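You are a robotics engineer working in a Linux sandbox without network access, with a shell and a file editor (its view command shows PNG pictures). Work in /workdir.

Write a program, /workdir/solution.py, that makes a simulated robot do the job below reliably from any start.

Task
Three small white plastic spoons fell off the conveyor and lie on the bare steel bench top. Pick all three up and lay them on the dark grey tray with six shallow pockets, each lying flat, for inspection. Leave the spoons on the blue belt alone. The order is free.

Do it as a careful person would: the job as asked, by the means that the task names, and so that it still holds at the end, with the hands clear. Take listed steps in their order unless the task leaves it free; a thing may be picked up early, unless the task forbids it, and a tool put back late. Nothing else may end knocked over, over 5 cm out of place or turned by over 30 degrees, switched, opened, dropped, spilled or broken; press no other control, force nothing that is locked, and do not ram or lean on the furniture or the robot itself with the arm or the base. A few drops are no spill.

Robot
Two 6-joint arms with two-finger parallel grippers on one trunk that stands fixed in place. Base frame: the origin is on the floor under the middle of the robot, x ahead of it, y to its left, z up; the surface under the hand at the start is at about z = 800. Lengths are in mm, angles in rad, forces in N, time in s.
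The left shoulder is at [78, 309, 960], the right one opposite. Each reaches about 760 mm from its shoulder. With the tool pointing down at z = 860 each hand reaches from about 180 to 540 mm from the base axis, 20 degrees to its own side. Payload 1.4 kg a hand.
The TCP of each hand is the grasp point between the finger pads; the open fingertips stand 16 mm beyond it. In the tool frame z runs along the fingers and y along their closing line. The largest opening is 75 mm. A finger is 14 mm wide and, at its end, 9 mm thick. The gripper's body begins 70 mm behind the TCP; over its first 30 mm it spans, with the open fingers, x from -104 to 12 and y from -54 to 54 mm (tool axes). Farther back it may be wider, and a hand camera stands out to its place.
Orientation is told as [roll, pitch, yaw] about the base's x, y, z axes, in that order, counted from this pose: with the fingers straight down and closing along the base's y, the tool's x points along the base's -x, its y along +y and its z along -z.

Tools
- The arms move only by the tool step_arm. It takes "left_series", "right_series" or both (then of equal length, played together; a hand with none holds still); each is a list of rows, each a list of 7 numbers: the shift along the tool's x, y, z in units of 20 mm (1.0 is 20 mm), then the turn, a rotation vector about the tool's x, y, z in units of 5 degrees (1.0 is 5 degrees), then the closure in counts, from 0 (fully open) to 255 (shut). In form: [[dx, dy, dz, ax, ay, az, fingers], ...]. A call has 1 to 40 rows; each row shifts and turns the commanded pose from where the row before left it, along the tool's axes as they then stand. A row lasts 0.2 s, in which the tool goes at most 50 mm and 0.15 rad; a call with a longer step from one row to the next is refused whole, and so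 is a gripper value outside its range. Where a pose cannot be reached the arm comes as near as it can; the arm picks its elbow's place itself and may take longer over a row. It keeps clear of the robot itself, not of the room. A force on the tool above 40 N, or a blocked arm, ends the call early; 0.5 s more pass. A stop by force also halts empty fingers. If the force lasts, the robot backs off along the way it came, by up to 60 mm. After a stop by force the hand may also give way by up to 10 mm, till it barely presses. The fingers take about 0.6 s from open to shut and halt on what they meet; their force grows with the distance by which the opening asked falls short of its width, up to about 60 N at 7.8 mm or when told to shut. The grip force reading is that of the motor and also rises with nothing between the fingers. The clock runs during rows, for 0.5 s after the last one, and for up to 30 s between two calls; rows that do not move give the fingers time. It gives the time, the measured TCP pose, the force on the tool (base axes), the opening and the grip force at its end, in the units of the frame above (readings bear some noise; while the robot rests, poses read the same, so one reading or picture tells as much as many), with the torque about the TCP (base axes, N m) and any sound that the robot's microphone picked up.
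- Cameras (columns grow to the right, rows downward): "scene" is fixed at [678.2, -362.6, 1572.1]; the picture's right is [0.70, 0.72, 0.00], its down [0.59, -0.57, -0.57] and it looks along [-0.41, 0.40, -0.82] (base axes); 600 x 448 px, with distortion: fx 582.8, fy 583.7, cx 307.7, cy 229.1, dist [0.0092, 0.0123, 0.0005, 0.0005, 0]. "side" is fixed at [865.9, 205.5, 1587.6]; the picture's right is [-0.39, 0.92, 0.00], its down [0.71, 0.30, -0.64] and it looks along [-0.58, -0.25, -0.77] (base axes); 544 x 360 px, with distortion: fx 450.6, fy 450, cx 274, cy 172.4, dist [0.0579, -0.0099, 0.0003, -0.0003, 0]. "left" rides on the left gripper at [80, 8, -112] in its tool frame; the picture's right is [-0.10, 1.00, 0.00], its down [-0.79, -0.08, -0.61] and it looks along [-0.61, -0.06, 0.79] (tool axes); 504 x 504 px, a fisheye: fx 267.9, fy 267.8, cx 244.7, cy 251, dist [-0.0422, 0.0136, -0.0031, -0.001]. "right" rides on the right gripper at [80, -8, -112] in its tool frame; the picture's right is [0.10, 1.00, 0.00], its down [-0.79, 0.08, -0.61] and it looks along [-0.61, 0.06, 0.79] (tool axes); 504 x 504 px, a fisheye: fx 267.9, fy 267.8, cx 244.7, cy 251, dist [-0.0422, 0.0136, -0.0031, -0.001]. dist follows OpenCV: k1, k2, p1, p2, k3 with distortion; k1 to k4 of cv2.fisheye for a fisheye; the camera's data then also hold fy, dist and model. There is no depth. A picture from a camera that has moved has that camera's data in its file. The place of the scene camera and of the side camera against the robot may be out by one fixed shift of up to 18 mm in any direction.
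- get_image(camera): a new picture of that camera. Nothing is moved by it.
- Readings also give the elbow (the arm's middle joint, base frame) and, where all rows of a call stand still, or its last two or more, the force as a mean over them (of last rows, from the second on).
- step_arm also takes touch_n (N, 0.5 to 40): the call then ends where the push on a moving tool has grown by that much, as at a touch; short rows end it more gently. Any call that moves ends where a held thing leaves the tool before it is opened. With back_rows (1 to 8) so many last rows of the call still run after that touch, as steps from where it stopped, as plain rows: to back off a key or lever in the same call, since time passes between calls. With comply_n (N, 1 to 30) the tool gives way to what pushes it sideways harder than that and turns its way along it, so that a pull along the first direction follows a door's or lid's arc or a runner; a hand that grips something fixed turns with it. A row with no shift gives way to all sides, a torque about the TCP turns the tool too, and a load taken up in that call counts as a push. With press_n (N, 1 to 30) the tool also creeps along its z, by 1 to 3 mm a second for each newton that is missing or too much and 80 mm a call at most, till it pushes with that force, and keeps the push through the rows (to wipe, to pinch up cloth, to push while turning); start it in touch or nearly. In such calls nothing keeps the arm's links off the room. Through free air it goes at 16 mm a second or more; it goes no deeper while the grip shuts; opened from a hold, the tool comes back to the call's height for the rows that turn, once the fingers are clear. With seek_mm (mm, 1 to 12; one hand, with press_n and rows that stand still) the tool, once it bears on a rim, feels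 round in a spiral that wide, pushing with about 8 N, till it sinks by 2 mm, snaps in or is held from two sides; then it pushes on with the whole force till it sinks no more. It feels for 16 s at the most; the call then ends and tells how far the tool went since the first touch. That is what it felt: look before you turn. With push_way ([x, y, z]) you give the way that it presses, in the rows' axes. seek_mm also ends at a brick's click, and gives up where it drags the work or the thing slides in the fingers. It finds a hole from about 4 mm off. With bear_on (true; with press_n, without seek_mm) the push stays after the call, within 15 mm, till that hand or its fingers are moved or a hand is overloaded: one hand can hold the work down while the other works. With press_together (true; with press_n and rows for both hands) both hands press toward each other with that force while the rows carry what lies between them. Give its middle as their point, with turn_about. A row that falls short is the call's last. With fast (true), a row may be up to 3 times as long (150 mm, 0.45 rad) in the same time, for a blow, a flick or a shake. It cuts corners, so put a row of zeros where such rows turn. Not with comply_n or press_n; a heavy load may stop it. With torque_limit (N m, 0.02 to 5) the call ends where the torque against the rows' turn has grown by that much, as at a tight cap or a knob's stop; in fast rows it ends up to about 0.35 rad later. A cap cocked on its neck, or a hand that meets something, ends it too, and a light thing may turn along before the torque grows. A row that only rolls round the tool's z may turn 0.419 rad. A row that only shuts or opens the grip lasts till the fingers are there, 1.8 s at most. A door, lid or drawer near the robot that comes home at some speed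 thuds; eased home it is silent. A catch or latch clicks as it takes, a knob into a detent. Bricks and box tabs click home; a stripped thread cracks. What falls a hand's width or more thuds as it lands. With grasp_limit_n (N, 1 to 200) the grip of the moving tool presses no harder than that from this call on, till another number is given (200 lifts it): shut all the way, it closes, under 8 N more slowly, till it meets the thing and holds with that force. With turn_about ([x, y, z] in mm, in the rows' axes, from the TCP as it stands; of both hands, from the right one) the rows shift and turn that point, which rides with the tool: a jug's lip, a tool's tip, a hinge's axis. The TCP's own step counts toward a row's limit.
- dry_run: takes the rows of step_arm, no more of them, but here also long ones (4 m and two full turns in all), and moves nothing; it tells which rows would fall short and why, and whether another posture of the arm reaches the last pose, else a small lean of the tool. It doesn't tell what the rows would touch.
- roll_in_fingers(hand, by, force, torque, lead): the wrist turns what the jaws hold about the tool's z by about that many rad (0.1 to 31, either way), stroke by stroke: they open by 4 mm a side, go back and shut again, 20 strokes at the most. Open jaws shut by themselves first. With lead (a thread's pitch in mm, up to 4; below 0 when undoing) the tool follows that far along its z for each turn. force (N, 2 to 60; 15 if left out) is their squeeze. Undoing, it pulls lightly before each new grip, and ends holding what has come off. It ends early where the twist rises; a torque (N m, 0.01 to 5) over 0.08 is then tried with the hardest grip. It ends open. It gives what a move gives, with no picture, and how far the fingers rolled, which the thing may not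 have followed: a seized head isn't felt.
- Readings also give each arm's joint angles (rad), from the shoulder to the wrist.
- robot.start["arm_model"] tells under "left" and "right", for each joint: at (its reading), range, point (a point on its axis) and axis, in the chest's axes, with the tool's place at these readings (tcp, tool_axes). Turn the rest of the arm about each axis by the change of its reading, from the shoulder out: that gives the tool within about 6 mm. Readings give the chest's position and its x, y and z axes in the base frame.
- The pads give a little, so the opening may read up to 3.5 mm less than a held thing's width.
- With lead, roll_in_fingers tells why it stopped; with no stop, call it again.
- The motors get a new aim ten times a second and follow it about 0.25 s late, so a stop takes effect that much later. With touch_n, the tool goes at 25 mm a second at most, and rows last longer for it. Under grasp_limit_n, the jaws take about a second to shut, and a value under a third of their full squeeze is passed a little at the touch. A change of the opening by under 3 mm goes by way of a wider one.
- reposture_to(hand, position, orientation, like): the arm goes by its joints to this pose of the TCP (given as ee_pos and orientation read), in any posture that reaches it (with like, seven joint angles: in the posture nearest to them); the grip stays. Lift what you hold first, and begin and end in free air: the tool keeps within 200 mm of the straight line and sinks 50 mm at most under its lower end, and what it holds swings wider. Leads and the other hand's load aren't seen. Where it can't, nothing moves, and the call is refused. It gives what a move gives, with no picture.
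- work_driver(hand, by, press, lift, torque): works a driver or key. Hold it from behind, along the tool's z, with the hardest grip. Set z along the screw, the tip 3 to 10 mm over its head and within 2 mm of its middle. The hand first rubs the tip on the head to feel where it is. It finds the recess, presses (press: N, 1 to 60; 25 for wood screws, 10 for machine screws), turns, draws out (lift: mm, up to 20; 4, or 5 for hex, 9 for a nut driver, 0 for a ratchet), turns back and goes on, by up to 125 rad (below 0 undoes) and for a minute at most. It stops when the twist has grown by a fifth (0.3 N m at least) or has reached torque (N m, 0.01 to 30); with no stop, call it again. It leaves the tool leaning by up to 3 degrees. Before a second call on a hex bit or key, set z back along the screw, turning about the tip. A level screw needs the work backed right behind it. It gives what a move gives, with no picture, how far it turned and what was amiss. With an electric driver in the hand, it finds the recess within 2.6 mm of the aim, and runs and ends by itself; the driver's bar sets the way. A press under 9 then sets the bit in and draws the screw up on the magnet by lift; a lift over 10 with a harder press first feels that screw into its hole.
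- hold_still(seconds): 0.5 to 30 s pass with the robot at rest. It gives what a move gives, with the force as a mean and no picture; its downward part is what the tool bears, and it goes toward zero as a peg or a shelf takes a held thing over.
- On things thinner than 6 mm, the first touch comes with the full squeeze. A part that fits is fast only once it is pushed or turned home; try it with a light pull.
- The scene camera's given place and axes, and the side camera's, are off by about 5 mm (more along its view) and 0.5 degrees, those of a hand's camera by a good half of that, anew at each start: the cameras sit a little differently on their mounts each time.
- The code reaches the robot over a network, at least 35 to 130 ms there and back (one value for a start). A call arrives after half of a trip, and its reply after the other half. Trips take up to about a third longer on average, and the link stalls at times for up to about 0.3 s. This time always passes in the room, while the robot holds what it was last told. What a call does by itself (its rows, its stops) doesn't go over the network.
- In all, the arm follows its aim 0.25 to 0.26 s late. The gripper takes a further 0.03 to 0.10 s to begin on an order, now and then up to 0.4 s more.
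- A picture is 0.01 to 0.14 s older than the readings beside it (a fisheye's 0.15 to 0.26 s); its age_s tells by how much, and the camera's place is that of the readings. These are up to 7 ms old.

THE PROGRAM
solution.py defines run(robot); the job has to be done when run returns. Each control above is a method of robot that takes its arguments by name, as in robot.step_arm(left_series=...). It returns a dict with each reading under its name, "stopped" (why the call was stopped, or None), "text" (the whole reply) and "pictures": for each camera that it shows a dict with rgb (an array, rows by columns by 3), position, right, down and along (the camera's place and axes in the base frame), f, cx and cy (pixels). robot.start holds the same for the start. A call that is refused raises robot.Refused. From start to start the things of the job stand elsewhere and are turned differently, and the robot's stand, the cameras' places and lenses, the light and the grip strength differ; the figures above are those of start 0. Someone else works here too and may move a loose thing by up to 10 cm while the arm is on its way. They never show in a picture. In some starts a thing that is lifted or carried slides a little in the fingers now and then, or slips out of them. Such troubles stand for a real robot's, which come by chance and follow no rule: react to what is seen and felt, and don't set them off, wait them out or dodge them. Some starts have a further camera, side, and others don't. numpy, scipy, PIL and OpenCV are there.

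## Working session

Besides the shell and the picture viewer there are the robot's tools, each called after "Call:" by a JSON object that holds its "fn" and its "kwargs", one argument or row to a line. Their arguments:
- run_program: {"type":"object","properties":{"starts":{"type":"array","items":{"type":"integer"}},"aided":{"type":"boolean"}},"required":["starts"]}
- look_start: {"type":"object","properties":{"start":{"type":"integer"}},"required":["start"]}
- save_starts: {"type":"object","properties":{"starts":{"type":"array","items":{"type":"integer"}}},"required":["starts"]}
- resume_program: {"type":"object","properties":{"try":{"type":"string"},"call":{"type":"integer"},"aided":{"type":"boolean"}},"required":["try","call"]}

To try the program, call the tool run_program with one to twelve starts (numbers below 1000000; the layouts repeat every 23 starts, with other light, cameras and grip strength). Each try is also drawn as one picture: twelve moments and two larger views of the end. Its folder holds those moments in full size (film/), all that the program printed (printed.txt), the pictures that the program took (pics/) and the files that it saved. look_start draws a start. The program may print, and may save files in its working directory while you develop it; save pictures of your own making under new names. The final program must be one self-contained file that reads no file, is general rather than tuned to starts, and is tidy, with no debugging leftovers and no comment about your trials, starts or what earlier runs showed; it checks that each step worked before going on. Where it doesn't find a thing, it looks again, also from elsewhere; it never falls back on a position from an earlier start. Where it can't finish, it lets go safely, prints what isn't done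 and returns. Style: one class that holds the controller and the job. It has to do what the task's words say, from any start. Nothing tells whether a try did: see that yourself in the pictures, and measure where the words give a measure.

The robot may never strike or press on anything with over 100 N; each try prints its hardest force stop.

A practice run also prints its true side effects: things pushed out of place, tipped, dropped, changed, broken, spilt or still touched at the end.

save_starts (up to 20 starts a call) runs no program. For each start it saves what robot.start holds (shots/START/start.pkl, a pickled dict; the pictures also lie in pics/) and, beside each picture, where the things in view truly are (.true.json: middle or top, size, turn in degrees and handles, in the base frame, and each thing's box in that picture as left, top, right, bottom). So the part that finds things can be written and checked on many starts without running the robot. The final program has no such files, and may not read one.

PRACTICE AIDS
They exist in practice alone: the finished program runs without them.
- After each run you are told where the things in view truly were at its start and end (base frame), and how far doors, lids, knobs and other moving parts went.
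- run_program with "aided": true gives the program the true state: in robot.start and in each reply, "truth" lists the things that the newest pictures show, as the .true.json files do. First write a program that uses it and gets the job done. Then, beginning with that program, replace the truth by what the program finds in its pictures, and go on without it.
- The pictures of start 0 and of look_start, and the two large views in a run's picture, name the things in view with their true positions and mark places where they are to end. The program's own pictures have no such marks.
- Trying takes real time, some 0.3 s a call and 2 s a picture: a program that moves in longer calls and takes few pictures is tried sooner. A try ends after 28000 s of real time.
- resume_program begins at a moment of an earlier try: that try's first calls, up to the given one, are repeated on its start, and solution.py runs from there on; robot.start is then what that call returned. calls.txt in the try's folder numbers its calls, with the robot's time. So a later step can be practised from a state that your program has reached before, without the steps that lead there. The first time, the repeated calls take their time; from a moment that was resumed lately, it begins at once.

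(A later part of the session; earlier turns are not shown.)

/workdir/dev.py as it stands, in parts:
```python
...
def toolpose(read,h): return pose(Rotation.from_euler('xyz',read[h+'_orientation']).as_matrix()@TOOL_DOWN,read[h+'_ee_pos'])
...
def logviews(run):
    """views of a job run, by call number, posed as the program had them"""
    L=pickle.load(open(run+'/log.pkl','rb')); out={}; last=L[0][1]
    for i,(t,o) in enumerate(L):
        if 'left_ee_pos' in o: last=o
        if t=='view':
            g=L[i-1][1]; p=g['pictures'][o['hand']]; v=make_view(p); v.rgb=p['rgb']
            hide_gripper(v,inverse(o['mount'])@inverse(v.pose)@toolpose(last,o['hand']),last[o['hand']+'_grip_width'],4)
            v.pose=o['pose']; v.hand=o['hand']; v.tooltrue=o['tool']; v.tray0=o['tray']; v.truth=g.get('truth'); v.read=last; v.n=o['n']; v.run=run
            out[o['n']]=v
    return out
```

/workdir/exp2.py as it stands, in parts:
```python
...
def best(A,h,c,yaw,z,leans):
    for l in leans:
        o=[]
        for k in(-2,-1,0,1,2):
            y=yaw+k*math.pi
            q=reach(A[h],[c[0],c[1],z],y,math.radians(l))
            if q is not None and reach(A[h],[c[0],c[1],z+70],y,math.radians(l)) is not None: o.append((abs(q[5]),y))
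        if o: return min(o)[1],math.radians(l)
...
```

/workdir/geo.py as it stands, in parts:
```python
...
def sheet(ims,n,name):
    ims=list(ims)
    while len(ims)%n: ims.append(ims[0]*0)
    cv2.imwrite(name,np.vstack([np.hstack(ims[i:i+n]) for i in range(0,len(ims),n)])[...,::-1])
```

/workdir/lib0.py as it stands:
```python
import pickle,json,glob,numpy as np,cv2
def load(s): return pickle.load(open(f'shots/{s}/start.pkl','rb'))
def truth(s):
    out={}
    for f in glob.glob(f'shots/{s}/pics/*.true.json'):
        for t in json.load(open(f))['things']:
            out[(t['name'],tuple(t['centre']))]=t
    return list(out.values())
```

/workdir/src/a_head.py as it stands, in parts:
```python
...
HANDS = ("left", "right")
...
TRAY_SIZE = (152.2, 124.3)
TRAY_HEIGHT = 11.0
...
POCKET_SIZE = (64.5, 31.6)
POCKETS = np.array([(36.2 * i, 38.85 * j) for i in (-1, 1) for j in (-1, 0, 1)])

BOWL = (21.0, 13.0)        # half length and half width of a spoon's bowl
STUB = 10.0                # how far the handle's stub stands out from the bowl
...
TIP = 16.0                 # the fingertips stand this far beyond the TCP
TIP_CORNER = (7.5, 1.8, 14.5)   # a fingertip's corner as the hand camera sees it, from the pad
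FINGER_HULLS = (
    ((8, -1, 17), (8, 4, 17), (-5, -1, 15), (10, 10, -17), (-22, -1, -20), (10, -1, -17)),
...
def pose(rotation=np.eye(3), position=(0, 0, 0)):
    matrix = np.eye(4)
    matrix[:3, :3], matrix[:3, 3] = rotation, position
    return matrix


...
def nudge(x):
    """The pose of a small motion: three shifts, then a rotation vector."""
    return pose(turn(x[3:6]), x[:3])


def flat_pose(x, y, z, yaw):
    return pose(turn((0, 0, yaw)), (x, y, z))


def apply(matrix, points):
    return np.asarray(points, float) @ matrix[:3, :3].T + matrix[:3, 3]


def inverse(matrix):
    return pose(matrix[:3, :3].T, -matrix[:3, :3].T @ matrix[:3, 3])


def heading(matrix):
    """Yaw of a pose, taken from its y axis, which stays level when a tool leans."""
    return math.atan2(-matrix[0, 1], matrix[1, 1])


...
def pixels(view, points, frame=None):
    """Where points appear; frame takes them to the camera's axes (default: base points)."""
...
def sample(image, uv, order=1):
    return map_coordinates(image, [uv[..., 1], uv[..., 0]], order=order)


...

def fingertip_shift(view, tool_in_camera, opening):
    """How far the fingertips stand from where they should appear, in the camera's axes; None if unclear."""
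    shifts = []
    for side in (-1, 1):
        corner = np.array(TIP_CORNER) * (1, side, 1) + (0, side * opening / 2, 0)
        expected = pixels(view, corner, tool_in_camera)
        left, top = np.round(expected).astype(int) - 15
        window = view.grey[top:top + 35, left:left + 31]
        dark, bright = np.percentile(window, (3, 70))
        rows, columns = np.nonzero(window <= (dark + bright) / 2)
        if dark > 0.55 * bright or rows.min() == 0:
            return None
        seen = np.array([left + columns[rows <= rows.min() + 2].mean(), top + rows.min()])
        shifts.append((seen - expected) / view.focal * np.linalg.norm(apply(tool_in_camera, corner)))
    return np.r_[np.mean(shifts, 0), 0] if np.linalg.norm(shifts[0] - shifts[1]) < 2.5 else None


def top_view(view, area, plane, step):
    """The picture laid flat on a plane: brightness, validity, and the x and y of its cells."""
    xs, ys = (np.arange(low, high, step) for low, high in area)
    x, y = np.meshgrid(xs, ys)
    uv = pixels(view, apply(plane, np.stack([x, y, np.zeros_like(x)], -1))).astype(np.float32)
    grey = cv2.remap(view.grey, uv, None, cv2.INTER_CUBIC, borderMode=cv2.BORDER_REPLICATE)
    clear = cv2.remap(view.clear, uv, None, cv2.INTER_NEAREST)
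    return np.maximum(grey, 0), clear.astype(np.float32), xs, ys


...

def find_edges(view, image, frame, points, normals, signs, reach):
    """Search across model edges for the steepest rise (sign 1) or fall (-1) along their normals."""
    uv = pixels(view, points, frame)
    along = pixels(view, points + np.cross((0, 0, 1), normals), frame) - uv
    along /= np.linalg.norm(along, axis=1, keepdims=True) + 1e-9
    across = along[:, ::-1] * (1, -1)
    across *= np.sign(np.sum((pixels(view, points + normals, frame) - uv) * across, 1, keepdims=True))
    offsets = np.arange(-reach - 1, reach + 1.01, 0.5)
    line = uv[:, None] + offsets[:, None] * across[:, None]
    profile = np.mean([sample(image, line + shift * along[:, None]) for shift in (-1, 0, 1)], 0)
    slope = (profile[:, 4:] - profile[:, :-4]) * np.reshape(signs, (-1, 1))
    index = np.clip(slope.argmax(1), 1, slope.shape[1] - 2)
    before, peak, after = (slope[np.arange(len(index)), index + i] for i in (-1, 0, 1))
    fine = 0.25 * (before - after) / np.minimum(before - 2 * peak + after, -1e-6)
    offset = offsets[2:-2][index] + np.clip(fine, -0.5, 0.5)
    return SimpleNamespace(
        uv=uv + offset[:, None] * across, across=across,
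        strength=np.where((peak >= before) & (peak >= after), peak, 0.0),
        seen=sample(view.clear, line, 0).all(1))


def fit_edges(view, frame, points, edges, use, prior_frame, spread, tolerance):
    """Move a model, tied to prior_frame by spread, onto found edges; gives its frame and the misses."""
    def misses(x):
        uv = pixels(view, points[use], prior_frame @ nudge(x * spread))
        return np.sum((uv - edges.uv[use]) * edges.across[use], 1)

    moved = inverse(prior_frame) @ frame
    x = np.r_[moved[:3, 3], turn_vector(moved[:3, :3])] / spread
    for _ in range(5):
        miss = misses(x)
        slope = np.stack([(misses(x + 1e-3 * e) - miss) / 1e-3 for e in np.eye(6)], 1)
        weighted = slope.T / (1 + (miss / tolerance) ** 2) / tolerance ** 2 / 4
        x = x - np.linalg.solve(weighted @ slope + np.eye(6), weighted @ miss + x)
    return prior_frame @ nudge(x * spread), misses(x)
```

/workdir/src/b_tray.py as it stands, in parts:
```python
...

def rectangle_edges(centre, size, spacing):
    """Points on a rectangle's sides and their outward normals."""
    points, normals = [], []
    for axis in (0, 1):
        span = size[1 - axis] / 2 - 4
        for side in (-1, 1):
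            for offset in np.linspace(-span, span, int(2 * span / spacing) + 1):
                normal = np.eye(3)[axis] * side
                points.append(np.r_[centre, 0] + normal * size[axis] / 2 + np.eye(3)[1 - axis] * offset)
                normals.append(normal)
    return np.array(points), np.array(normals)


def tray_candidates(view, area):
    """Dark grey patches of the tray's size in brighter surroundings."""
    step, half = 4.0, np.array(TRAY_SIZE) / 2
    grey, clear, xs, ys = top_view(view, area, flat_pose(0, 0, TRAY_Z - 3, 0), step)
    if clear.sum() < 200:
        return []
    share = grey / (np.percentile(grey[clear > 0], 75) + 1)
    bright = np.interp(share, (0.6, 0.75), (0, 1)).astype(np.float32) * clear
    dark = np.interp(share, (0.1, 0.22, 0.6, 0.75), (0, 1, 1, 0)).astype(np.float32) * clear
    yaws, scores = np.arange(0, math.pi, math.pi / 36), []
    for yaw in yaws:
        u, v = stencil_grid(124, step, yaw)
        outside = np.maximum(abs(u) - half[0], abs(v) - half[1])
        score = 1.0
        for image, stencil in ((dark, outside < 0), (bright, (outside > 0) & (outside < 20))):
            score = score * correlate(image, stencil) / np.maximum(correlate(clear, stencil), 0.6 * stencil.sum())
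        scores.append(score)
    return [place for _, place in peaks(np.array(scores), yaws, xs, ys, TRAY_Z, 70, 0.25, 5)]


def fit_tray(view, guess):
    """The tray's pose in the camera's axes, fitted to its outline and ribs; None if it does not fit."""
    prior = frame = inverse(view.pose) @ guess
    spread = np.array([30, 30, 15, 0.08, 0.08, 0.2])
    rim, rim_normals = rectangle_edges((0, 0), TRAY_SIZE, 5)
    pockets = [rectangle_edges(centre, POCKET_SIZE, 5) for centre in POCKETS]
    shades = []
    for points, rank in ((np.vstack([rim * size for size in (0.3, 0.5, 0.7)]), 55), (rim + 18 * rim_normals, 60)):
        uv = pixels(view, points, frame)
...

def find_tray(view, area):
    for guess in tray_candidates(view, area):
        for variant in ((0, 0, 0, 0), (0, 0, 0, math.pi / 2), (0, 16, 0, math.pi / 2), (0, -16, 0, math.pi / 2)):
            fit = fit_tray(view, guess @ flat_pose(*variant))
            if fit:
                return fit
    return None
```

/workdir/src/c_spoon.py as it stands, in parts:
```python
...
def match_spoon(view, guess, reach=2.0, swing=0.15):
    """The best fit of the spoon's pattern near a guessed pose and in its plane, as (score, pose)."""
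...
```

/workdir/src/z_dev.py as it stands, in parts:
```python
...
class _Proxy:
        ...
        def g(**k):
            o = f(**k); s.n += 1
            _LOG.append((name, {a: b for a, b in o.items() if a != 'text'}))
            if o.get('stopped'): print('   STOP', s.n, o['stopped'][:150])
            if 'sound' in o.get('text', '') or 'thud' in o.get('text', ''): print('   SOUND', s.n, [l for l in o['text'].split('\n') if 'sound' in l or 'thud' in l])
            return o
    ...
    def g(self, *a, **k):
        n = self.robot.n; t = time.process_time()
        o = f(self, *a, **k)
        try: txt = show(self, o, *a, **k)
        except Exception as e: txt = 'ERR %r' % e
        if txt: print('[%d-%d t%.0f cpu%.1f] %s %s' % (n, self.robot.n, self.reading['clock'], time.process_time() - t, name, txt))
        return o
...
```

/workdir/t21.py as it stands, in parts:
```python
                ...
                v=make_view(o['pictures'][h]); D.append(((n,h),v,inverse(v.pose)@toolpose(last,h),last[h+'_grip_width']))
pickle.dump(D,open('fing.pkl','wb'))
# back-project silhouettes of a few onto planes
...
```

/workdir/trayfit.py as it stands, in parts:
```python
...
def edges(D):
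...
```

View /workdir/v/a.png

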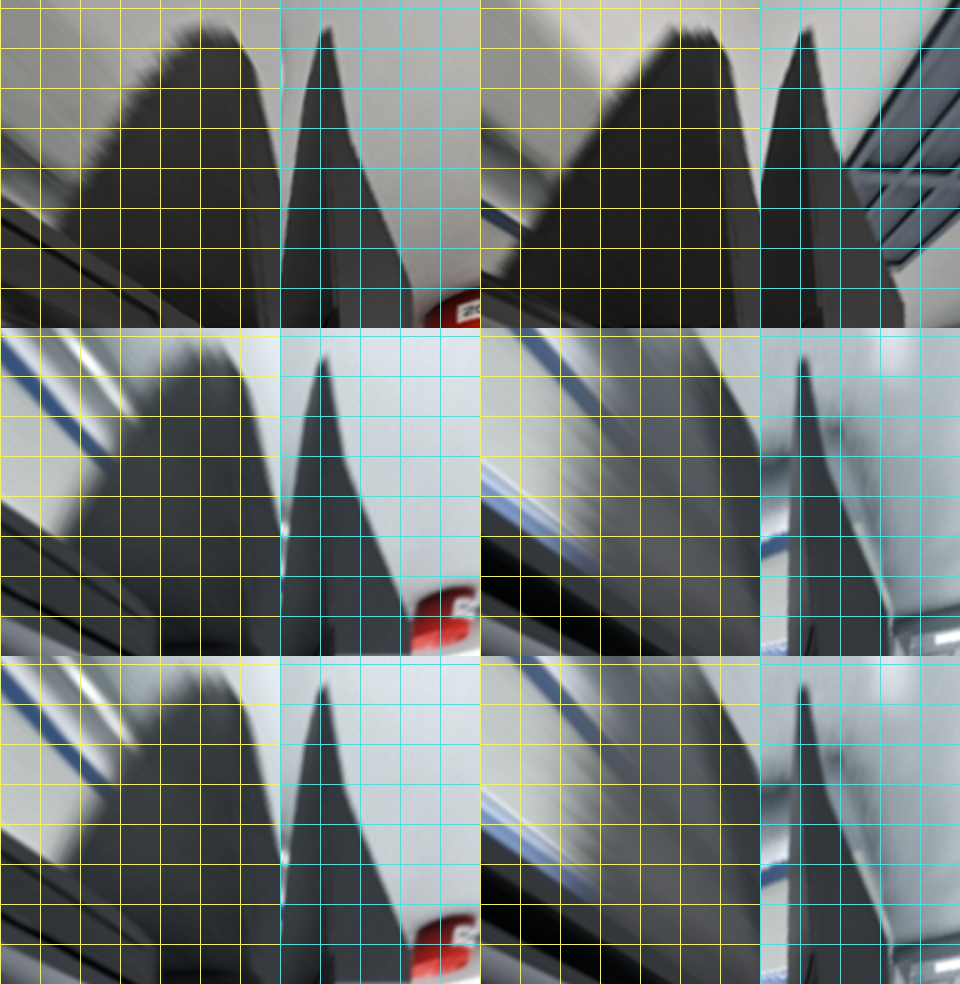

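```bash
cd /workdir && cat > t22.py <<'EOF'
exec(open('dev.py').read())
np.set_printoptions(precision=2,suppress=True,linewidth=200)
D=pickle.load(open('fing.pkl','rb'))
SEG=np.array([[(-13,0,10),(-38,0,-24)],[(8,3.5,11),(8,6.5,-7)],[(8,9,-14),(8,20,-42)],[(7,1.7,15),(7,1.7,15)]],float)
NRM=np.array([(0,-1,0),(0.4,1,0),(0.6,1,0),(1,0,0)],float); CNT=(10,7,8,2)
def model(SEG,w):
    P=np.vstack([np.linspace(a,b,c) for (a,b),c in zip(SEG,CNT)])+(0,w/2,0); N=np.repeat(NRM,CNT,0)
    return np.vstack([P,P*(1,-1,1)]),np.vstack([N,N*(1,-1,1)])
sp=np.array([4,4,4,.004,.004,.004])
def fit(v,T,w,SEG):
    P,N=model(SEG,w); level=np.log(v.grey+15); level=v.grey/v.grey.mean(); F=T
    for reach in (12,6,3,2):
        e=find_edges(v,level,F,P,N,1,reach); use=e.strength>0.12
        F,m=fit_edges(v,F,P,e,use,T,sp,max(0.3,reach/5))
    return F,e,use,m
for it in range(3):
    R=[fit(v,T,w,SEG) for k,v,T,w in D]
    print('rms',np.median([np.sqrt(np.mean(r[3]**2)) for r in R]),'good',np.percentile([np.sum(abs(r[3])<.6)/54 for r in R],(0,5,25,50)))
    keys=sorted(set(d[0] for d in D))
    def unpack(x):
        S=SEG.copy(); S[:,:,:2]+=x[:16].reshape(4,2,2); S[3,1]=S[3,0]; return S,x[16:].reshape(-1,6)
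    def res(x):
        S,M=unpack(x); o=[x[:16]/3,M.ravel()/np.tile([3,3,4,.004,.004,.004],len(keys))]
        for (k,v,T,w),(F,e,use,m) in zip(D,R):
            P,_=model(S,w); good=use.copy(); good[use]=abs(m)<1.5
            o.append(np.sum((pixels(v,P[good],inverse(nudge(M[keys.index(k)]))@T)-e.uv[good])*e.across[good],1)/0.5)
        return np.concatenate(o)
    from scipy.sparse import lil_matrix
    x0=np.zeros(16+6*len(keys)); r0=res(x0); J=lil_matrix((len(r0),len(x0)),dtype=int); J.setdiag(1); i=len(x0)
    for (k,v,T,w),(F,e,use,m) in zip(D,R):
        c=int(np.sum(abs(m)<1.5)); j=16+6*keys.index(k); J[i:i+c,:16]=1; J[i:i+c,j:j+6]=1; i+=c
    s=least_squares(res,x0,jac_sparsity=J,x_scale='jac',max_nfev=40,tr_options=dict(atol=1e-10,btol=1e-10))
    SEG,M=unpack(s.x); print(SEG.reshape(4,6)); print('mount mean',M.mean(0),'sd',M[:,:3].std(0),np.degrees(M[:,3:].std(0)))
R=[fit(v,T,w,SEG) for k,v,T,w in D]
for n in (0,1,2,5,8,16):
    for h in HANDS:
        print(n,h,*['%s%.0f%%'%((inverse(T)@r[0])[:3,3].round(1),100*np.sum(abs(r[3])<.6)/54) for (k,v,T,w),r in zip(D,R) if k==(n,h)])
pickle.dump(SEG,open('seg.pkl','wb'))
EOF
time python t22.py
```

```text
rms 0.54554957610296 good [0.41 0.49 0.59 0.63]
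[[-26.86   0.31  10.   -55.89   1.49 -24.  ]
 [ -2.53   8.06  11.    -5.94  12.74  -7.  ]
 [ -7.79  19.25 -14.   -11.52  33.51 -42.  ]
 [  7.55   1.4   15.     7.55   1.4   15.  ]]
mount mean [ 0.11 -3.09  1.93  0.    0.    0.  ] sd [1.63 1.76 2.51] [0.2  0.15 0.16]
rms 0.6920169428587419 good [0.13 0.2  0.28 0.31]
[[ -74.62    0.43   10.   -110.52    1.52  -24.  ]
 [  -7.68   11.83   11.    -31.7    25.8    -7.  ]
 [ -18.2    29.75  -14.    -20.8    41.86  -42.  ]
 [  14.27    7.81   15.     14.27    7.81   15.  ]]
mount mean [-0.31 -8.41 10.08  0.    0.    0.  ] sd [1.8  2.64 4.91] [0.26 0.26 0.2 ]
rms 0.7572559914768618 good [0.04 0.06 0.11 0.15]
[[-116.22   -0.96   10.   -131.2    -0.66  -24.  ]
 [ -68.47   39.46   11.    -20.01   21.36   -7.  ]
 [ -66.47   63.98  -14.    -33.84   52.28  -42.  ]
 [  23.18   12.82   15.     23.18   12.82   15.  ]]
mount mean [-0.19 -6.22  4.15  0.    0.    0.  ] sd [1.87 2.82 3.59] [0.28 0.36 0.71]
0 left [-1.7  2.4  2.4]2% [ 0.  -0.9  0.1]6% [ 0.4 -0.9 -0.2]11% [ 1.  -0.8 -0.7]17% [ 0.1 -0.8  3. ]11% [ 3.7 -0.6  3. ]13%
0 right [ 1.6  1.9 -0.8]4% [-1.2  1.  -0.3]4% [ 0.2  4.  -0.4]6% [-2.6  1.9 -0.2]4% [-2.6  1.9 -0.3]4% [-0.3  3.2 -0.4]9%
1 left [0.9 0.2 0.3]6% [-1.7 -3.7 -1. ]6% [-4.3  4.   0.8]6% [0.8 3.4 0.5]4% [-2.1 -2.8 -0.8]4% [-0.2  6.  -1.4]13%
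1 right [ 0.2  0.1 -0.4]6% [-1.8 -0.4  0.2]7% [-3.  -1.7  0.1]4% [-1.   1.6 -0.2]6% [-2.5 -0.3  0.1]4% [ 3.9 -2.4  0.5]7%
2 left [1.2 0.9 1.9]6% [0.8 2.3 0.8]6% [-1.5 -1.1  0.7]2% [ 0.8 -0.1 -0.2]6% [-0.9  4.5 -2.6]11% [4.8 0.1 0.5]7%
2 right [ 2.5 -0.6 -1. ]9% [-4.2  2.6  0.1]6% [-2.7 -2.2 -0.8]7% [-2.6  2.8 -1.3]6% [-4.8  2.  -1. ]7% [ 0.4  1.9 -0.6]4%
5 left [-0.6 -0.4 -0.8]6% [-0.   4.1 -0.7]7% [-1.1 -1.8 -0.2]2% [0.1 2.1 0.2]6% [-0.1  4.5 -0.1]9% [-2.7  1.8  0.1]4%
5 right [ 4.4 -0.3  0.9]9% [-0.2  1.5 -0.2]6% [-1.7  0.2  0.2]9% [ 1.3  3.1 -0.4]6% [-0.4  0.3  0.9]4% [ 1.   2.3 -0.9]6%
8 left [ 1.9 -1.   0.1]6% [-3.4 -2.3 -0.5]4% [-2.8 -3.   0.2]4% [-3.6 -2.2 -1.7]7% [-3.1 -2.7 -0.5]4% [-3.2 -2.4 -1.7]9%
8 right [ 0.7 -0.2 -1.5]7% [-2.3 -4.9 -1.4]11% [-2.8 -2.8  1.8]9% [-1.7  5.  -1.4]6% [ 2.  -5.   0.4]9% [-1.5  0.1  0.1]4%
16 left [-0.  -2.3 -0.6]7% [-2.  -1.2 -0.8]6% [-1.5  2.9  0.3]6% [-2.3 -1.  -0.9]7% [-2.7 -0.2 -0.1]9% [-1.5 -1.6  1.2]7%
16 right [-0.3  3.9 -0.6]7% [ 0.2 -3.4  1.3]9% [-4.4 -0.4  1.2]13% [ 3.  -2.3 -0.1]7% [ 0.6 -2.1  0.5]7% [ 2.6  0.2 -0.7]9%
real	1m25.993s
user	1m25.734s
sys	0m0.432s
```

```bash
cd /workdir && cat > t23.py <<'EOF'
src=open('t22.py').read().split('for it in range')[0]; exec(src)
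ims=[]
for k,v,T,w in [D[0],D[3],D[46],D[53]]:
    F,e,use,m=fit(v,T,w,SEG); P,N=model(SEG,w); uv=pixels(v,P,F); z=2.6
    im=cv2.resize(v.rgb[190:380,100:390],None,fx=z,fy=z,interpolation=cv2.INTER_CUBIC)
    for a,b,c,u in zip(uv,e.uv,e.across,use):
        f=lambda p:tuple(np.round((p-(100,190)+.5)*z-.5).astype(int).tolist())
        cv2.line(im,f(a),f(a+4*c),(255,255,0),1); cv2.circle(im,f(b),2,(255,0,0) if u else (0,0,255),-1)
    ims.append(im); print((inverse(T)@F)[:3,3],m.round(1))
sheet(ims,2,'v/a.png')
EOF
python t23.py
```

```text
[ 1.11 -1.02 -8.79] [-0.2 -0.5 -0.6 -0.3 -0.   0.1  0.3  0.4  0.5  0.8  0.7  0.2  0.2  0.1  0.1  0.1 -0.4 -0.5 -0.8 -1.2 -0.  -0.1 -0.1 -0.   0.   0.2  0.2  0.3  0.8  1.3  0.5  0.6  0.4  0.5  0.5  0.4  0.3  0.2  0.1
 -0.2 -0.3 -0.4 -0.6 -0.9 -0.9]
[ 0.24  0.14 -8.5 ] [-0.2 -0.3 -0.3 -0.1  0.1  0.2  0.3  0.3  0.5  0.8  0.5  0.7  0.6  0.4  0.6  0.2  0.3  0.2  0.1 -0.3 -0.4 -0.5 -0.7 -0.8 -1.  -0.3 -0.4 -0.4 -0.4  0.   0.2  0.2  0.3  0.2  0.3  0.3  0.2  0.4  0.3
  0.2  0.3  0.2  0.1 -0.  -0.4 -0.5 -0.6 -0.6 -1.  -1. ]
[ 0.11 -2.26 -4.89] [-1.  -1.1 -0.6 -0.3  0.1  0.2  0.3  1.1  1.4  1.4  0.4  0.2  0.3  0.2  0.1 -0.  -0.2 -1.2 -1.4 -1.6 -0.4 -0.4 -0.3  0.1  0.2  0.3  0.5  0.5  0.6  0.3  0.6  0.5  0.4  0.5  0.5  0.5  0.3 -0.  -0.2
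 -0.5 -0.3 -0.5 -0.8 -0.6]
[ 1.3  -0.81 -9.09] [-0.  -0.   0.1  0.5  0.9  0.9  0.7  1.1  0.5  0.6  0.3  0.2  0.3  0.1 -0.  -0.3 -0.5 -1.   0.1 -0.2 -0.   0.3  0.5  0.8  1.2  0.3  0.2  0.2  0.2  0.2  0.2  0.4  0.   0.1 -0.1 -0.3 -0.4 -0.5 -0.7
 -0.8]
```

View /workdir/v/a.png

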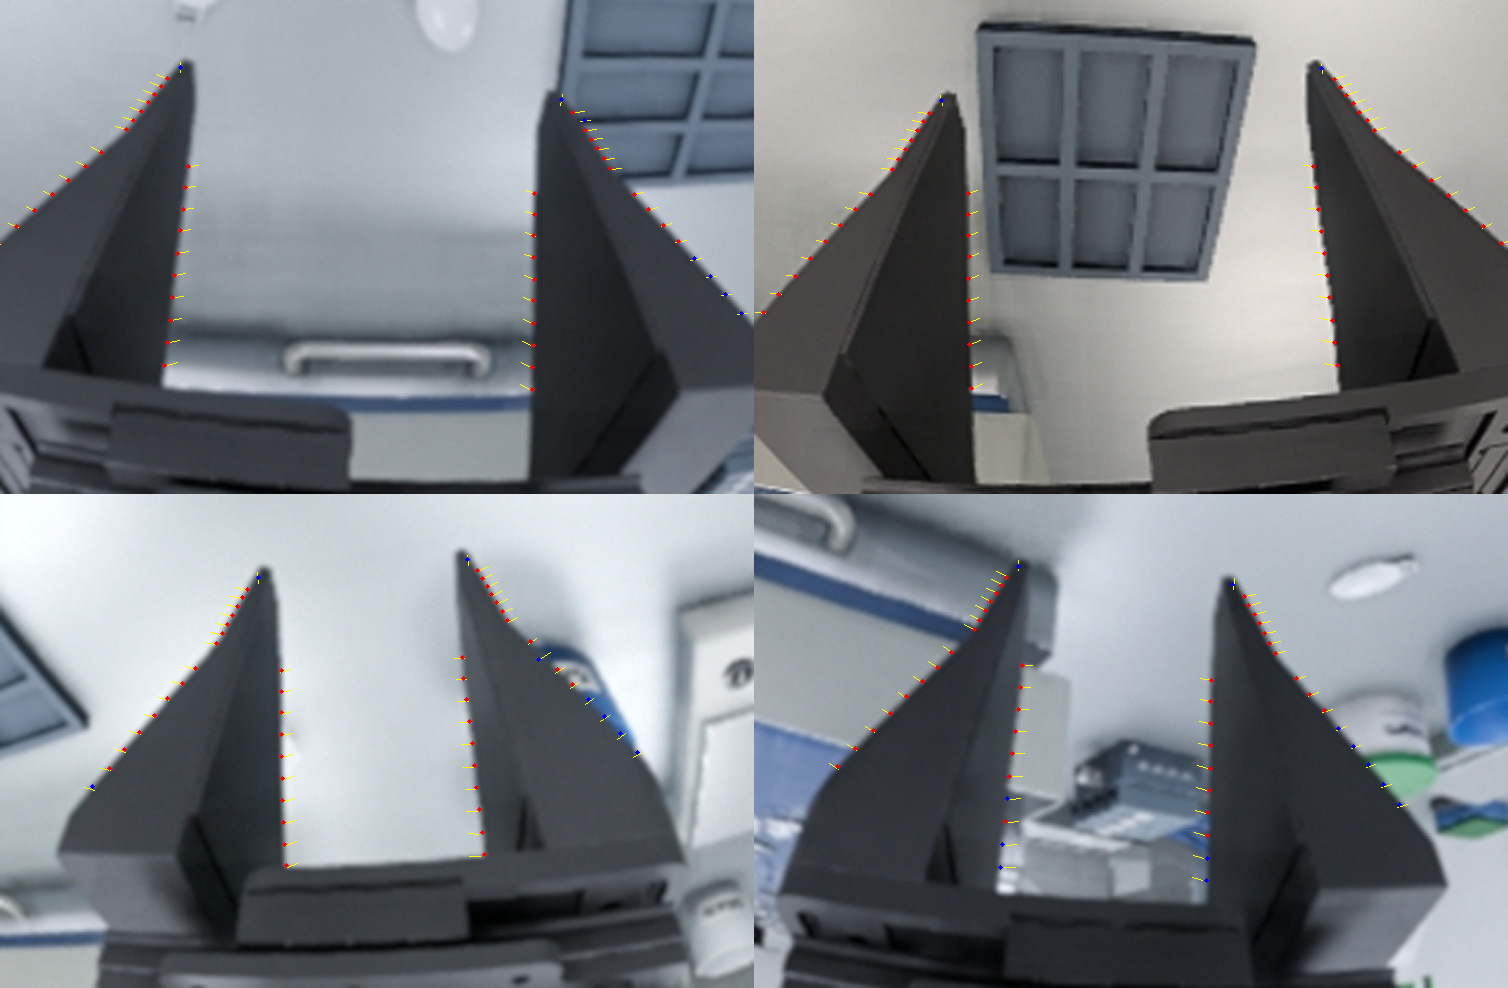

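```bash
cd /workdir && cp -r src src_v1 && python - <<'EOF'
import re
s=open('src/a_head.py').read()
old=s[s.index('def find_edges('):s.index('def fit_edges(')]
new='''def edge_marks(start, end, outward, spacing):
    """Marks along a straight edge of a model; each is a point, the edge's direction and its outward normal."""
    length = math.dist(start, end)
    points = np.linspace(start, end, int(length / spacing) + 1)
    return np.array([(point, np.subtract(end, start) / length, outward) for point in points])


def find_edges(view, image, frame, marks, signs, reach):
    """Search across edge marks for the steepest rise (sign 1) or fall (-1) along their normals."""
    points, tangents, normals = marks.transpose(1, 0, 2)
    uv = pixels(view, points, frame)
    along = pixels(view, points + tangents, frame) - uv
    along /= np.linalg.norm(along, axis=1, keepdims=True) + 1e-9
    across = along[:, ::-1] * (1, -1)
    across *= np.sign(np.sum((pixels(view, points + normals, frame) - uv) * across, 1, keepdims=True))
    offsets = np.arange(-reach - 1, reach + 1.01, 0.5)
    line = uv[:, None] + offsets[:, None] * across[:, None]
    profile = np.mean([sample(image, line + shift * along[:, None]) for shift in (-1, 0, 1)], 0)
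    slope = (profile[:, 4:] - profile[:, :-4]) * np.reshape(signs, (-1, 1))
    index = np.clip(slope.argmax(1), 1, slope.shape[1] - 2)
    before, peak, after = (slope[np.arange(len(index)), index + i] for i in (-1, 0, 1))
    fine = 0.25 * (before - after) / np.minimum(before - 2 * peak + after, -1e-6)
    offset = offsets[2:-2][index] + np.clip(fine, -0.5, 0.5)
    return SimpleNamespace(
        points=points, uv=uv + offset[:, None] * across, across=across, profile=profile,
        strength=np.where((peak >= before) & (peak >= after), peak, 0.0),
        seen=sample(view.clear, line, 0).all(1))


'''
s=s.replace(old,new)
s=s.replace('def fit_edges(view, frame, points, edges, use,','def fit_edges(view, frame, edges, use,').replace('uv = pixels(view, points[use], prior_frame','uv = pixels(view, edges.points[use], prior_frame')
open('src/a_head.py','w').write(s)
EOF
cat > t22.py <<'EOF'
exec(open('dev.py').read())
np.set_printoptions(precision=2,suppress=True,linewidth=200)
D=pickle.load(open('fing.pkl','rb'))
SEG=np.array([[(-11,0,10),(-30,0,-16)],[(8,3.5,11),(8,6.5,-7)],[(8,9,-14),(8,19,-38)],[(7,1.2,15.5),(7,2.2,15.5)]],float)
NRM=np.array([(0,-1,0),(0,1,0),(0,1,0),(1,0,0)],float); CNT=(10,7,8,2)
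def model(SEG,w):
    M=np.vstack([edge_marks(a+(0,w/2,0),b+(0,w/2,0),n,math.dist(a,b)/(c-.5)) for (a,b),n,c in zip(SEG,NRM,CNT)])
    return np.vstack([M,M*(1,-1,1)])
sp=np.array([4,4,4,.004,.004,.004])
def fit(v,T,w,SEG):
    M=model(SEG,w); level=v.grey/v.grey.mean(); F=T
    for reach in (12,6,3,2):
        e=find_edges(v,level,F,M,1,reach); use=e.strength>0.12
        F,m=fit_edges(v,F,e,use,T,sp,max(0.3,reach/5))
    return F,e,use,m
for it in range(4):
    R=[fit(v,T,w,SEG) for k,v,T,w in D]
    print('rms',np.median([np.sqrt(np.mean(r[3]**2)) for r in R]),'good',np.percentile([np.sum(abs(r[3])<.6)/54 for r in R],(0,5,25,50)))
    keys=sorted(set(d[0] for d in D))
    def unpack(x):
        S=SEG.copy(); S[:,:,:2]+=x[:16].reshape(4,2,2); S[3,1]=S[3,0]+(0,1,0); S[3,:,1]=SEG[3,:,1]; return S,x[16:].reshape(-1,6)
    def res(x,i):
        S,M=unpack(x); (k,v,T,w),(F,e,use,m)=D[i],R[i]
        P=model(S,w)[:,0]; good=use.copy(); good[use]=abs(m)<1.5
        return np.sum((pixels(v,P[good],T@nudge(M[keys.index(k)]))-e.uv[good])*e.across[good],1)/1.0
    sig=np.r_[np.tile((1.,2),8),np.tile([2,2,2,.004,.004,.004],len(keys))]
    x=np.zeros(len(sig))
    for gn in range(2):
        H=np.diag(sig**-2.); g=x/sig**2
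        for i in range(len(D)):
            idx=np.r_[:16,16+6*keys.index(D[i][0])+np.arange(6)]; r=res(x,i); J=[]
            for j in idx:
                y=x.copy(); y[j]+=sig[j]*1e-3; J.append((res(y,i)-r)/(sig[j]*1e-3))
            J=np.array(J); W=1/(1+(r/.5)**2)**(gn>0); H[np.ix_(idx,idx)]+=(J*W)@J.T; g[idx]+=(J*W)@r
        # mounts average to zero
        for c in range(6):
            idx=16+c+6*np.arange(len(keys)); H[np.ix_(idx,idx)]+=1/sig[16+c]**2; g[idx]+=x[idx].sum()/sig[16+c]**2
        x=x-np.linalg.solve(H,g)
    SEG,M=unpack(x); print(SEG.reshape(4,6)); print('mount mean',M.mean(0),'sd',M[:,:3].std(0),np.degrees(M[:,3:].std(0)))
R=[fit(v,T,w,SEG) for k,v,T,w in D]
for n in (0,1,2,5,8,16):
    for h in HANDS:
        print(n,h,*['%s%.0f%%'%((inverse(T)@r[0])[:3,3].round(1),100*np.sum(abs(r[3])<.6)/54) for (k,v,T,w),r in zip(D,R) if k==(n,h)])
pickle.dump(SEG,open('seg.pkl','wb'))
EOF
time python t22.py
```

```text
rms 0.32140896922157813 good [0.65 0.69 0.78 0.82]
[[-10.07   0.01  10.   -32.21   1.03 -16.  ]
 [  6.37   3.35  11.     6.35   6.56  -7.  ]
 [  6.54   8.08 -14.     6.6   18.09 -38.  ]
 [  5.14   1.2   15.5    5.14   2.2   15.5 ]]
mount mean [-0.02 -0.23  0.    0.    0.    0.  ] sd [1.99 1.63 1.97] [0.08 0.05 0.07]
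rms 0.3683257800775279 good [0.76 0.8  0.85 0.89]
[[ -9.46  -0.05  10.   -32.63   1.02 -16.  ]
 [  6.22   3.41  11.     6.22   6.6   -7.  ]
 [  6.41   8.18 -14.     6.5   18.14 -38.  ]
 [  5.87   1.2   15.5    5.87   2.2   15.5 ]]
mount mean [ 0.   -0.23  0.    0.    0.    0.  ] sd [2.   1.64 2.03] [0.08 0.06 0.07]
rms 0.2252061600065045 good [0.74 0.85 0.93 0.96]
[[ -9.25  -0.07  10.   -32.87   1.06 -16.  ]
 [  6.24   3.39  11.     6.22   6.6   -7.  ]
 [  6.42   8.16 -14.     6.5   18.14 -38.  ]
 [  5.94   1.2   15.5    5.94   2.2   15.5 ]]
mount mean [ 0.   -0.24  0.    0.    0.    0.  ] sd [2.   1.63 2.06] [0.08 0.07 0.07]
rms 0.21774677074585613 good [0.74 0.85 0.93 0.96]
[[ -9.18  -0.08  10.   -32.94   1.08 -16.  ]
 [  6.24   3.39  11.     6.22   6.6   -7.  ]
 [  6.43   8.16 -14.     6.49  18.15 -38.  ]
 [  5.94   1.2   15.5    5.94   2.2   15.5 ]]
mount mean [ 0.   -0.24  0.    0.   -0.    0.  ] sd [2.01 1.63 2.06] [0.08 0.07 0.07]
0 left [-0.9 -2.7  4.2]98% [-0.8 -2.6  3.9]93% [-0.7 -2.7  3.6]98% [-1.1 -2.4  3.9]93% [-0.8 -2.8  3.6]87% [-0.8 -2.5  3.6]98%
0 right [ 1.5 -0.9 -3. ]94% [ 1.6 -1.  -2.9]100% [ 1.6 -0.7 -3. ]91% [ 1.1 -0.7 -3. ]94% [ 1.3 -0.5 -3.4]91% [ 1.5 -1.4 -3.1]98%
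1 left [ 0.5 -0.1 -2.6]100% [-0.   0.2 -2.1]93% [ 0.   0.2 -1.9]94% [-0.3  0.2 -1.9]96% [-0.2  0.2 -1.9]98% [ 0.1 -0.1 -2.3]98%
1 right [ 1.3 -1.4 -0.9]96% [ 2.  -1.8 -1.7]96% [ 2.2 -1.7 -1.5]78% [ 2.2 -2.  -1.5]96% [ 2.4 -2.  -1.6]93% [ 2.1 -1.9 -1.2]91%
2 left [ 0.2 -0.3 -2. ]91% [-0.1 -0.4 -1.8]96% [ 0.4 -0.3 -1.5]93% [-0.1 -0.1 -1.6]96% [-0.2 -0.3 -1.5]98% [ 0.2 -0.3 -1.8]96%
2 right [-1.3 -0.7  3.3]98% [-1.7 -0.7  4.1]94% [-1.5 -0.7  4. ]76% [-1.7 -0.9  4.4]94% [-1.4 -1.3  3.2]89% [-1.8 -0.6  3.7]91%
5 left [-3.3  0.   0.4]98% [-3.5 -0.3  0.4]98% [-3.4 -0.3  0.8]98% [-3.6 -0.1  0.7]96% [-3.5 -0.1  0.4]93% [-3.5 -0.5  0.9]91%
5 right [-0.5 -2.8  0.7]89% [-1.1 -2.8  1.2]94% [-1.  -2.6  1.9]85% [-0.8 -3.3  1.5]96% [-0.7 -3.6  1.1]76% [-1.2 -2.5  1.7]83%
8 left [-1.2  1.2  3.1]98% [-1.   1.3  2.6]96% [-1.3  1.   2.8]87% [-1.   1.1  2.6]85% [-0.8  0.8  2.6]100% [-0.9  1.2  2.5]100%
8 right [0.4 0.7 1.9]100% [0.7 0.3 1.5]100% [0.9 0.2 1.4]89% [ 0.6 -0.1  1.6]93% [0.3 0.  0.9]100% [0.6 0.2 0.7]96%
16 left [2.7 0.3 2.2]100% [3.9 0.5 0.8]98% [3.6 0.6 0.7]93% [3.3 0.6 1. ]93% [3.7 0.7 1.1]91% [3.7 0.7 0.6]98%
16 right [-0.3  1.5  1. ]89% [-0.6  1.6  1.9]89% [-0.8  1.7  2. ]83% [-0.8  2.   1.7]93% [-0.5  2.   1.5]98% [-0.7  1.7  1.5]91%
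real	0m29.699s
user	0m29.570s
sys	0m0.264s
```

```bash
cd /workdir && python - <<'EOF'
s=open('src/a_head.py').read()
old=s[s.index('def fingertip_shift('):s.index('def top_view(')]
s=s.replace(old,'')
s=s.replace('''TIP_CORNER = (7.5, 1.8, 14.5)   # a fingertip's corner as the hand camera sees it, from the pad
''','''# A finger as the hand camera sees it, y counted from its pad: straight edges (from, to, outward) and hulls.
FINGER_EDGES = (
    ((-9.2, 0, 10), (-33, 1, -16), (0, -1, 0)), ((6.2, 3.4, 11), (6.2, 6.6, -7), (0, 1, 0)),
    ((6.4, 8.2, -14), (6.5, 18.1, -38), (0, 1, 0)), ((5.9, 1.7, 15.5), (5.9, 2.7, 15.5), (1, 0, 0)),
)
''')
s=s.rstrip('\n')+'''


def fit_fingers(view, tool_in_camera, opening):
    """The tool's pose in the camera's axes, fitted to the fingers' outline; None if that is unclear."""
    marks = np.vstack([edge_marks(*edge, 3) for edge in FINGER_EDGES])
    marks[:, 0, 1] += opening / 2
    marks, frame = np.vstack([marks, marks * (1, -1, 1)]), tool_in_camera
    spread = np.array([4, 4, 4, 0.004, 0.004, 0.004])
    for reach in (12, 6, 3, 2):
        edges = find_edges(view, view.grey / view.grey.mean(), frame, marks, 1, reach)
        frame, misses = fit_edges(view, frame, edges, edges.strength > 0.12, tool_in_camera, spread, reach / 5)
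    return frame if np.sum(abs(misses) < 0.6) > 0.7 * len(marks) else None
'''
open('src/a_head.py','w').write(s)

s=open('src/b_tray.py').read()
old=s[s.index('def rectangle_edges('):s.index('def tray_candidates(')]
s=s.replace(old,'''def rectangle_marks(centre, size):
    """Edge marks on the sides of a level rectangle, clear of its corners."""
    marks = []
    for axis, side in itertools.product((0, 1), (-1, 1)):
        outward, half_side = np.eye(3)[axis] * side, np.eye(3)[1 - axis] * (size[1 - axis] / 2 - 4)
        middle = np.r_[centre, 0] + outward * size[axis] / 2
        marks.append(edge_marks(middle - half_side, middle + half_side, outward, 5))
    return np.vstack(marks)


''')
old=s[s.index('def fit_tray('):s.index('def find_tray(')]
s=s.replace(old,'''def fit_outline(view, prior, dark, bright):
    """A rough pose of the tray in the camera's axes, from its dark outline alone."""
    image = np.clip((view.grey - dark) / (bright - dark), 0.3, 0.65)
    frame, scale = prior, view.focal[0] / np.linalg.norm(prior[:3, 3])
    for reach in (16, 10, 6, 4):
        marks = rectangle_marks((0, 0), TRAY_SIZE)
        facing = np.sum((inverse(frame)[:3, 3] - marks[:, 0]) * marks[:, 2], 1) > 0
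        marks[facing, 0, 2] = -TRAY_HEIGHT
        edges = find_edges(view, image, frame, marks, 1, max(3, round(reach * scale)))
        use = edges.seen & (edges.strength > 0.1)
        frame, _ = fit_edges(view, frame, edges, use, prior, TRAY_SPREAD, max(0.7, reach * scale / 5))
    return frame


def fit_ribs(view, frame, prior, dark, bright):
    """Refine a rough pose on the edges of the tray's top; quality is the share of those in view that fit."""
    rim = rectangle_marks((0, 0), TRAY_SIZE)
    marks = np.vstack([rim] + [rectangle_marks(centre, POCKET_SIZE) for centre in POCKETS])
    on_rim = np.arange(len(marks)) < len(rim)
    level, pale = np.log(view.grey + 15), math.log(0.6 * dark + 0.4 * bright + 15)
    scale = view.focal[0] / np.linalg.norm(frame[:3, 3])
    for reach in (3.5, 2.5, 1.5, 1.2):
        eye = inverse(frame)[:3, 3] - marks[:, 0]
        facing = np.sum(eye * marks[:, 2], 1) / eye[:, 2] * on_rim    # a wall that shows is darker than the top
        edges = find_edges(view, level, frame, marks, np.where(facing > 0, -1, 1), max(2, round(reach * scale)))
        seen = edges.seen & ((facing <= 0) | (facing > 0.4)) & (on_rim | (edges.profile.max(1) < pale))
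        use = seen & (edges.strength > 0.05)
        frame, misses = fit_edges(view, frame, edges, use, prior, TRAY_SPREAD, max(0.4, reach * scale / 4))
    fitting = int(np.sum(abs(misses) < 0.9))
    return SimpleNamespace(frame=frame, edges=fitting, quality=fitting / max(seen.sum(), 1), dark=dark, bright=bright)


def fit_tray(view, guess):
    """The tray's pose in the camera's axes, found from a guess; None if it does not fit."""
    prior = inverse(view.pose) @ guess
    rim, _, outward = rectangle_marks((0, 0), TRAY_SIZE).transpose(1, 0, 2)
    shades = []
    for points, rank in ((np.vstack([rim * size for size in (0.3, 0.5, 0.7, 0.9)]), 45), (rim + 18 * outward, 60)):
        uv = pixels(view, points, prior)
        values = sample(view.grey, uv)[sample(view.clear, uv, 0) > 0]
        if len(values) < 25:
            return None
        shades.append(np.percentile(values, rank))
    if shades[1] < 1.2 * shades[0]:
        return None
    fits = [fit_ribs(view, frame, prior, *shades) for frame in (prior, fit_outline(view, prior, *shades))]
    fit = max(fits, key=lambda fit: fit.edges * fit.quality)
    return fit if fit.edges >= 60 and fit.quality >= 0.7 else None


''')
open('src/b_tray.py','w').write(s)
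s=open('src/a_head.py').read()
s=s.replace('''for j in (-1, 0, 1)])
''','''for j in (-1, 0, 1)])
TRAY_SPREAD = np.array([30, 30, 15, 0.08, 0.08, 0.2])     # how far the tray may lie from a guess
''')
open('src/a_head.py','w').write(s)
EOF
cat > t24.py <<'EOF'
exec(open('dev.py').read())
np.set_printoptions(precision=1,suppress=True,linewidth=200)
OLD={}; exec(''.join(open(f).read() for f in sorted(glob.glob('src_v1/[a-c]_*.py'))),OLD)
for n in (0,1,2,5,8,16):
    V=logviews(f'runs/008_start{n}'); rows=[]; t=0
    for k,v in V.items():
        if v.tray0 is None: continue
        P=inverse(v.pose)@v.tray0; d=np.linalg.norm(P[:3,3])
        if d>300: continue
        t0=time.time(); f=fit_tray(v,v.tray0); t+=time.time()-t0; g=OLD['fit_tray'](v,v.tray0)
        held=v.read[v.hand+'_grip_width']<30
        rows.append((k,held,f is not None,g is not None))
        if held and (f is None or g is None or np.linalg.norm((f.frame-g.frame)[:3,3])>1):
            sh=lambda f:'none' if f is None else 'q%.2f n%d %s'%(f.quality,f.edges,(inverse(P)@f.frame)[:3,3])
            if np.linalg.norm(v.tooltrue[:2,3]-v.tray0[:2,3])<90: print(n,k,'d%.0f'%d,'new',sh(f),'old',sh(g))
    r=np.array(rows); print('run',n,len(r),'new',r[:,2].sum(),'old',r[:,3].sum(),'lost',r[(r[:,2]==0)&(r[:,3]==1),0],'t %.2f'%(t/len(r)))
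EOF
python t24.py
```

```text
run 0 52 new 46 old 46 lost [] t 0.13
1 170 d199 new q0.93 n110 [ 1.3 -2.2  1.1] old none
1 177 d198 new q0.95 n87 [0.3 1.3 1.1] old none
1 184 d198 new q0.93 n94 [-0.2 -0.7  1. ] old none
run 1 43 new 40 old 35 lost [] t 0.13
run 2 25 new 22 old 23 lost [100] t 0.16
run 5 48 new 48 old 46 lost [] t 0.13
8 247 d138 new none old none
8 444 d178 new q0.93 n92 [0.4 0.6 0.1] old none
8 455 d178 new q0.92 n93 [-0.2  0.7 -0.8] old none
8 466 d177 new q0.93 n92 [-0.   0.8 -0.3] old none
run 8 77 new 73 old 69 lost [] t 0.12
16 78 d185 new q0.89 n157 [ 0.  -0.6 -0. ] old none
16 82 d185 new q0.87 n149 [ 4.2 -1.7 -1.4] old none
16 101 d185 new q0.90 n163 [ 1.4  1.2 -0.3] old none
16 187 d196 new q0.92 n107 [-1.2 -0.6 -1. ] old none
16 195 d197 new q0.97 n114 [-1.3  1.5 -0.6] old none
16 202 d197 new q0.97 n110 [-1.9  2.6 -0.7] old none
16 209 d198 new q0.98 n114 [-1.8  1.8 -0.8] old none
16 216 d195 new q0.99 n116 [-1.7  2.1 -0.7] old none
16 224 d196 new q0.98 n115 [-1.6  2.2 -0.7] old none
16 232 d197 new q0.97 n117 [-1.9  2.4 -0.5] old none
16 240 d197 new q0.97 n117 [-2.3  1.9 -0.7] old none
16 247 d196 new q0.99 n117 [-1.9  2.7 -0.9] old none
16 255 d194 new q0.98 n114 [-1.4  1.2 -0.8] old none
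run 16 94 new 92 old 69 lost [] t 0.14
```

```bash
cd /workdir && cat >> dev.py <<'EOF'
def remount(V):
    """true tool pose in the camera's axes per hand, from the finger outline"""
    out={}
    for h in HANDS:
        F=[]
        for k,v in V.items():
            if v.hand==h and v.read[h+'_grip_width']>35 and len(F)<6:
                T=inverse(v.given)@toolpose(v.read,h); f=fit_fingers(v,T,v.read[h+'_grip_width'])
                if f is not None: F.append(f)
        if F: out[h]=pose(F[0][:3,:3],np.median([f[:3,3] for f in F],0))
    return out
EOF
sed -i "s/v.pose=o\['pose'\]; v.hand/v.given=v.pose; v.pose=o['pose']; v.hand/" dev.py
cat > t25.py <<'EOF'
exec(open('dev.py').read())
import re
np.set_printoptions(precision=1,suppress=True,linewidth=200)
for n in (0,1,2,5,8,16):
    V=logviews(f'runs/008_start{n}'); M=remount(V)
    for l in open(f'runs/008_start{n}/trace.txt'):
        m=re.match(r'\[\d+-(\d+).*touch_down h (\S+)',l)
        if not m: continue
        e=int(m[1]); ks=[k for k in V if e<k<=e+4]
        if not ks: continue
        v=V[ks[0]]
        if v.tooltrue[2,3]>835: continue
        f=fit_tray(v,v.tray0); txt=''
        tips=np.array([(x,y,16) for x in(-6,6) for y in(-21,21)])
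        if f: txt='tray d%.0f q%.2f n%d tips z %.1f'%(np.linalg.norm(f.frame[:3,3]),f.quality,f.edges,apply(inverse(f.frame)@M[v.hand],tips)[:,2].min()+11)
        # spoon height by scale
        W=v.pose@M[v.hand]; low=apply(W,tips)[:,2].min(); best=[]
        c=W[:3,3]+W[:3,2]*11
        for dz in np.arange(-2,12,1.):
            best.append((max(match_spoon(v,flat_pose(c[0],c[1],low+dz,heading(W)+a),9,.2)[0] for a in(0,math.pi)),dz))
        print(n,ks[0],v.hand,'h',m[2],txt,'| rim over tips %.0f (%.2f)'%max(best)[::-1])
EOF
python t25.py
```

```text
0 91 right h 0.2  | rim over tips 5 (0.79)
0 127 right h -0.2 tray d228 q0.83 n105 tips z 2.6 | rim over tips 10 (0.57)
1 63 left h 1.1 tray d226 q0.94 n190 tips z 1.2 | rim over tips 11 (0.66)
1 101 right h 0.9  | rim over tips 3 (0.51)
1 131 right h 1.7  | rim over tips 4 (0.60)
1 165 left h 1.3  | rim over tips 5 (0.60)
1 215 left h 2.6 tray d140 q0.97 n180 tips z 11.8 | rim over tips 2 (0.78)
1 242 left h 2.5 tray d141 q0.97 n196 tips z 12.2 | rim over tips 3 (0.74)
2 68 right h 1.7  | rim over tips 7 (0.76)
2 108 right h 2.3  | rim over tips 10 (0.52)
2 143 left h 1.0 tray d181 q0.98 n203 tips z 0.9 | rim over tips 11 (0.57)
5 58 right h 2.3 tray d231 q0.82 n73 tips z -3.0 | rim over tips 7 (0.64)
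5 92 left h 3.3 tray d239 q0.97 n138 tips z 2.9 | rim over tips 4 (0.71)
5 281 right h 3.7 tray d234 q0.93 n119 tips z 1.4 | rim over tips 4 (0.61)
8 83 right h 0.3  | rim over tips 4 (0.85)
8 200 right h 4.4  | rim over tips 4 (0.69)
8 318 right h 0.7 tray d238 q0.97 n105 tips z 2.9 | rim over tips 11 (0.61)
8 429 right h 1.1 tray d165 q0.97 n148 tips z 5.1 | rim over tips 1 (0.61)
8 518 right h 2.2 tray d162 q0.93 n166 tips z 2.8 | rim over tips 4 (0.72)
16 64 left h -1.2  | rim over tips 8 (0.41)
16 144 right h 2.3 tray d223 q0.93 n188 tips z 1.4 | rim over tips 5 (0.80)
16 182 right h 1.9  | rim over tips 5 (0.81)
16 286 right h 4.0 tray d187 q0.94 n84 tips z 12.2 | rim over tips 1 (0.89)
16 308 right h 4.2 tray d186 q0.92 n86 tips z 12.2 | rim over tips 3 (0.89)
16 339 right h 4.0 tray d187 q0.91 n81 tips z 12.2 | rim over tips 1 (0.88)
16 405 left h 0.5  | rim over tips 3 (0.65)
```

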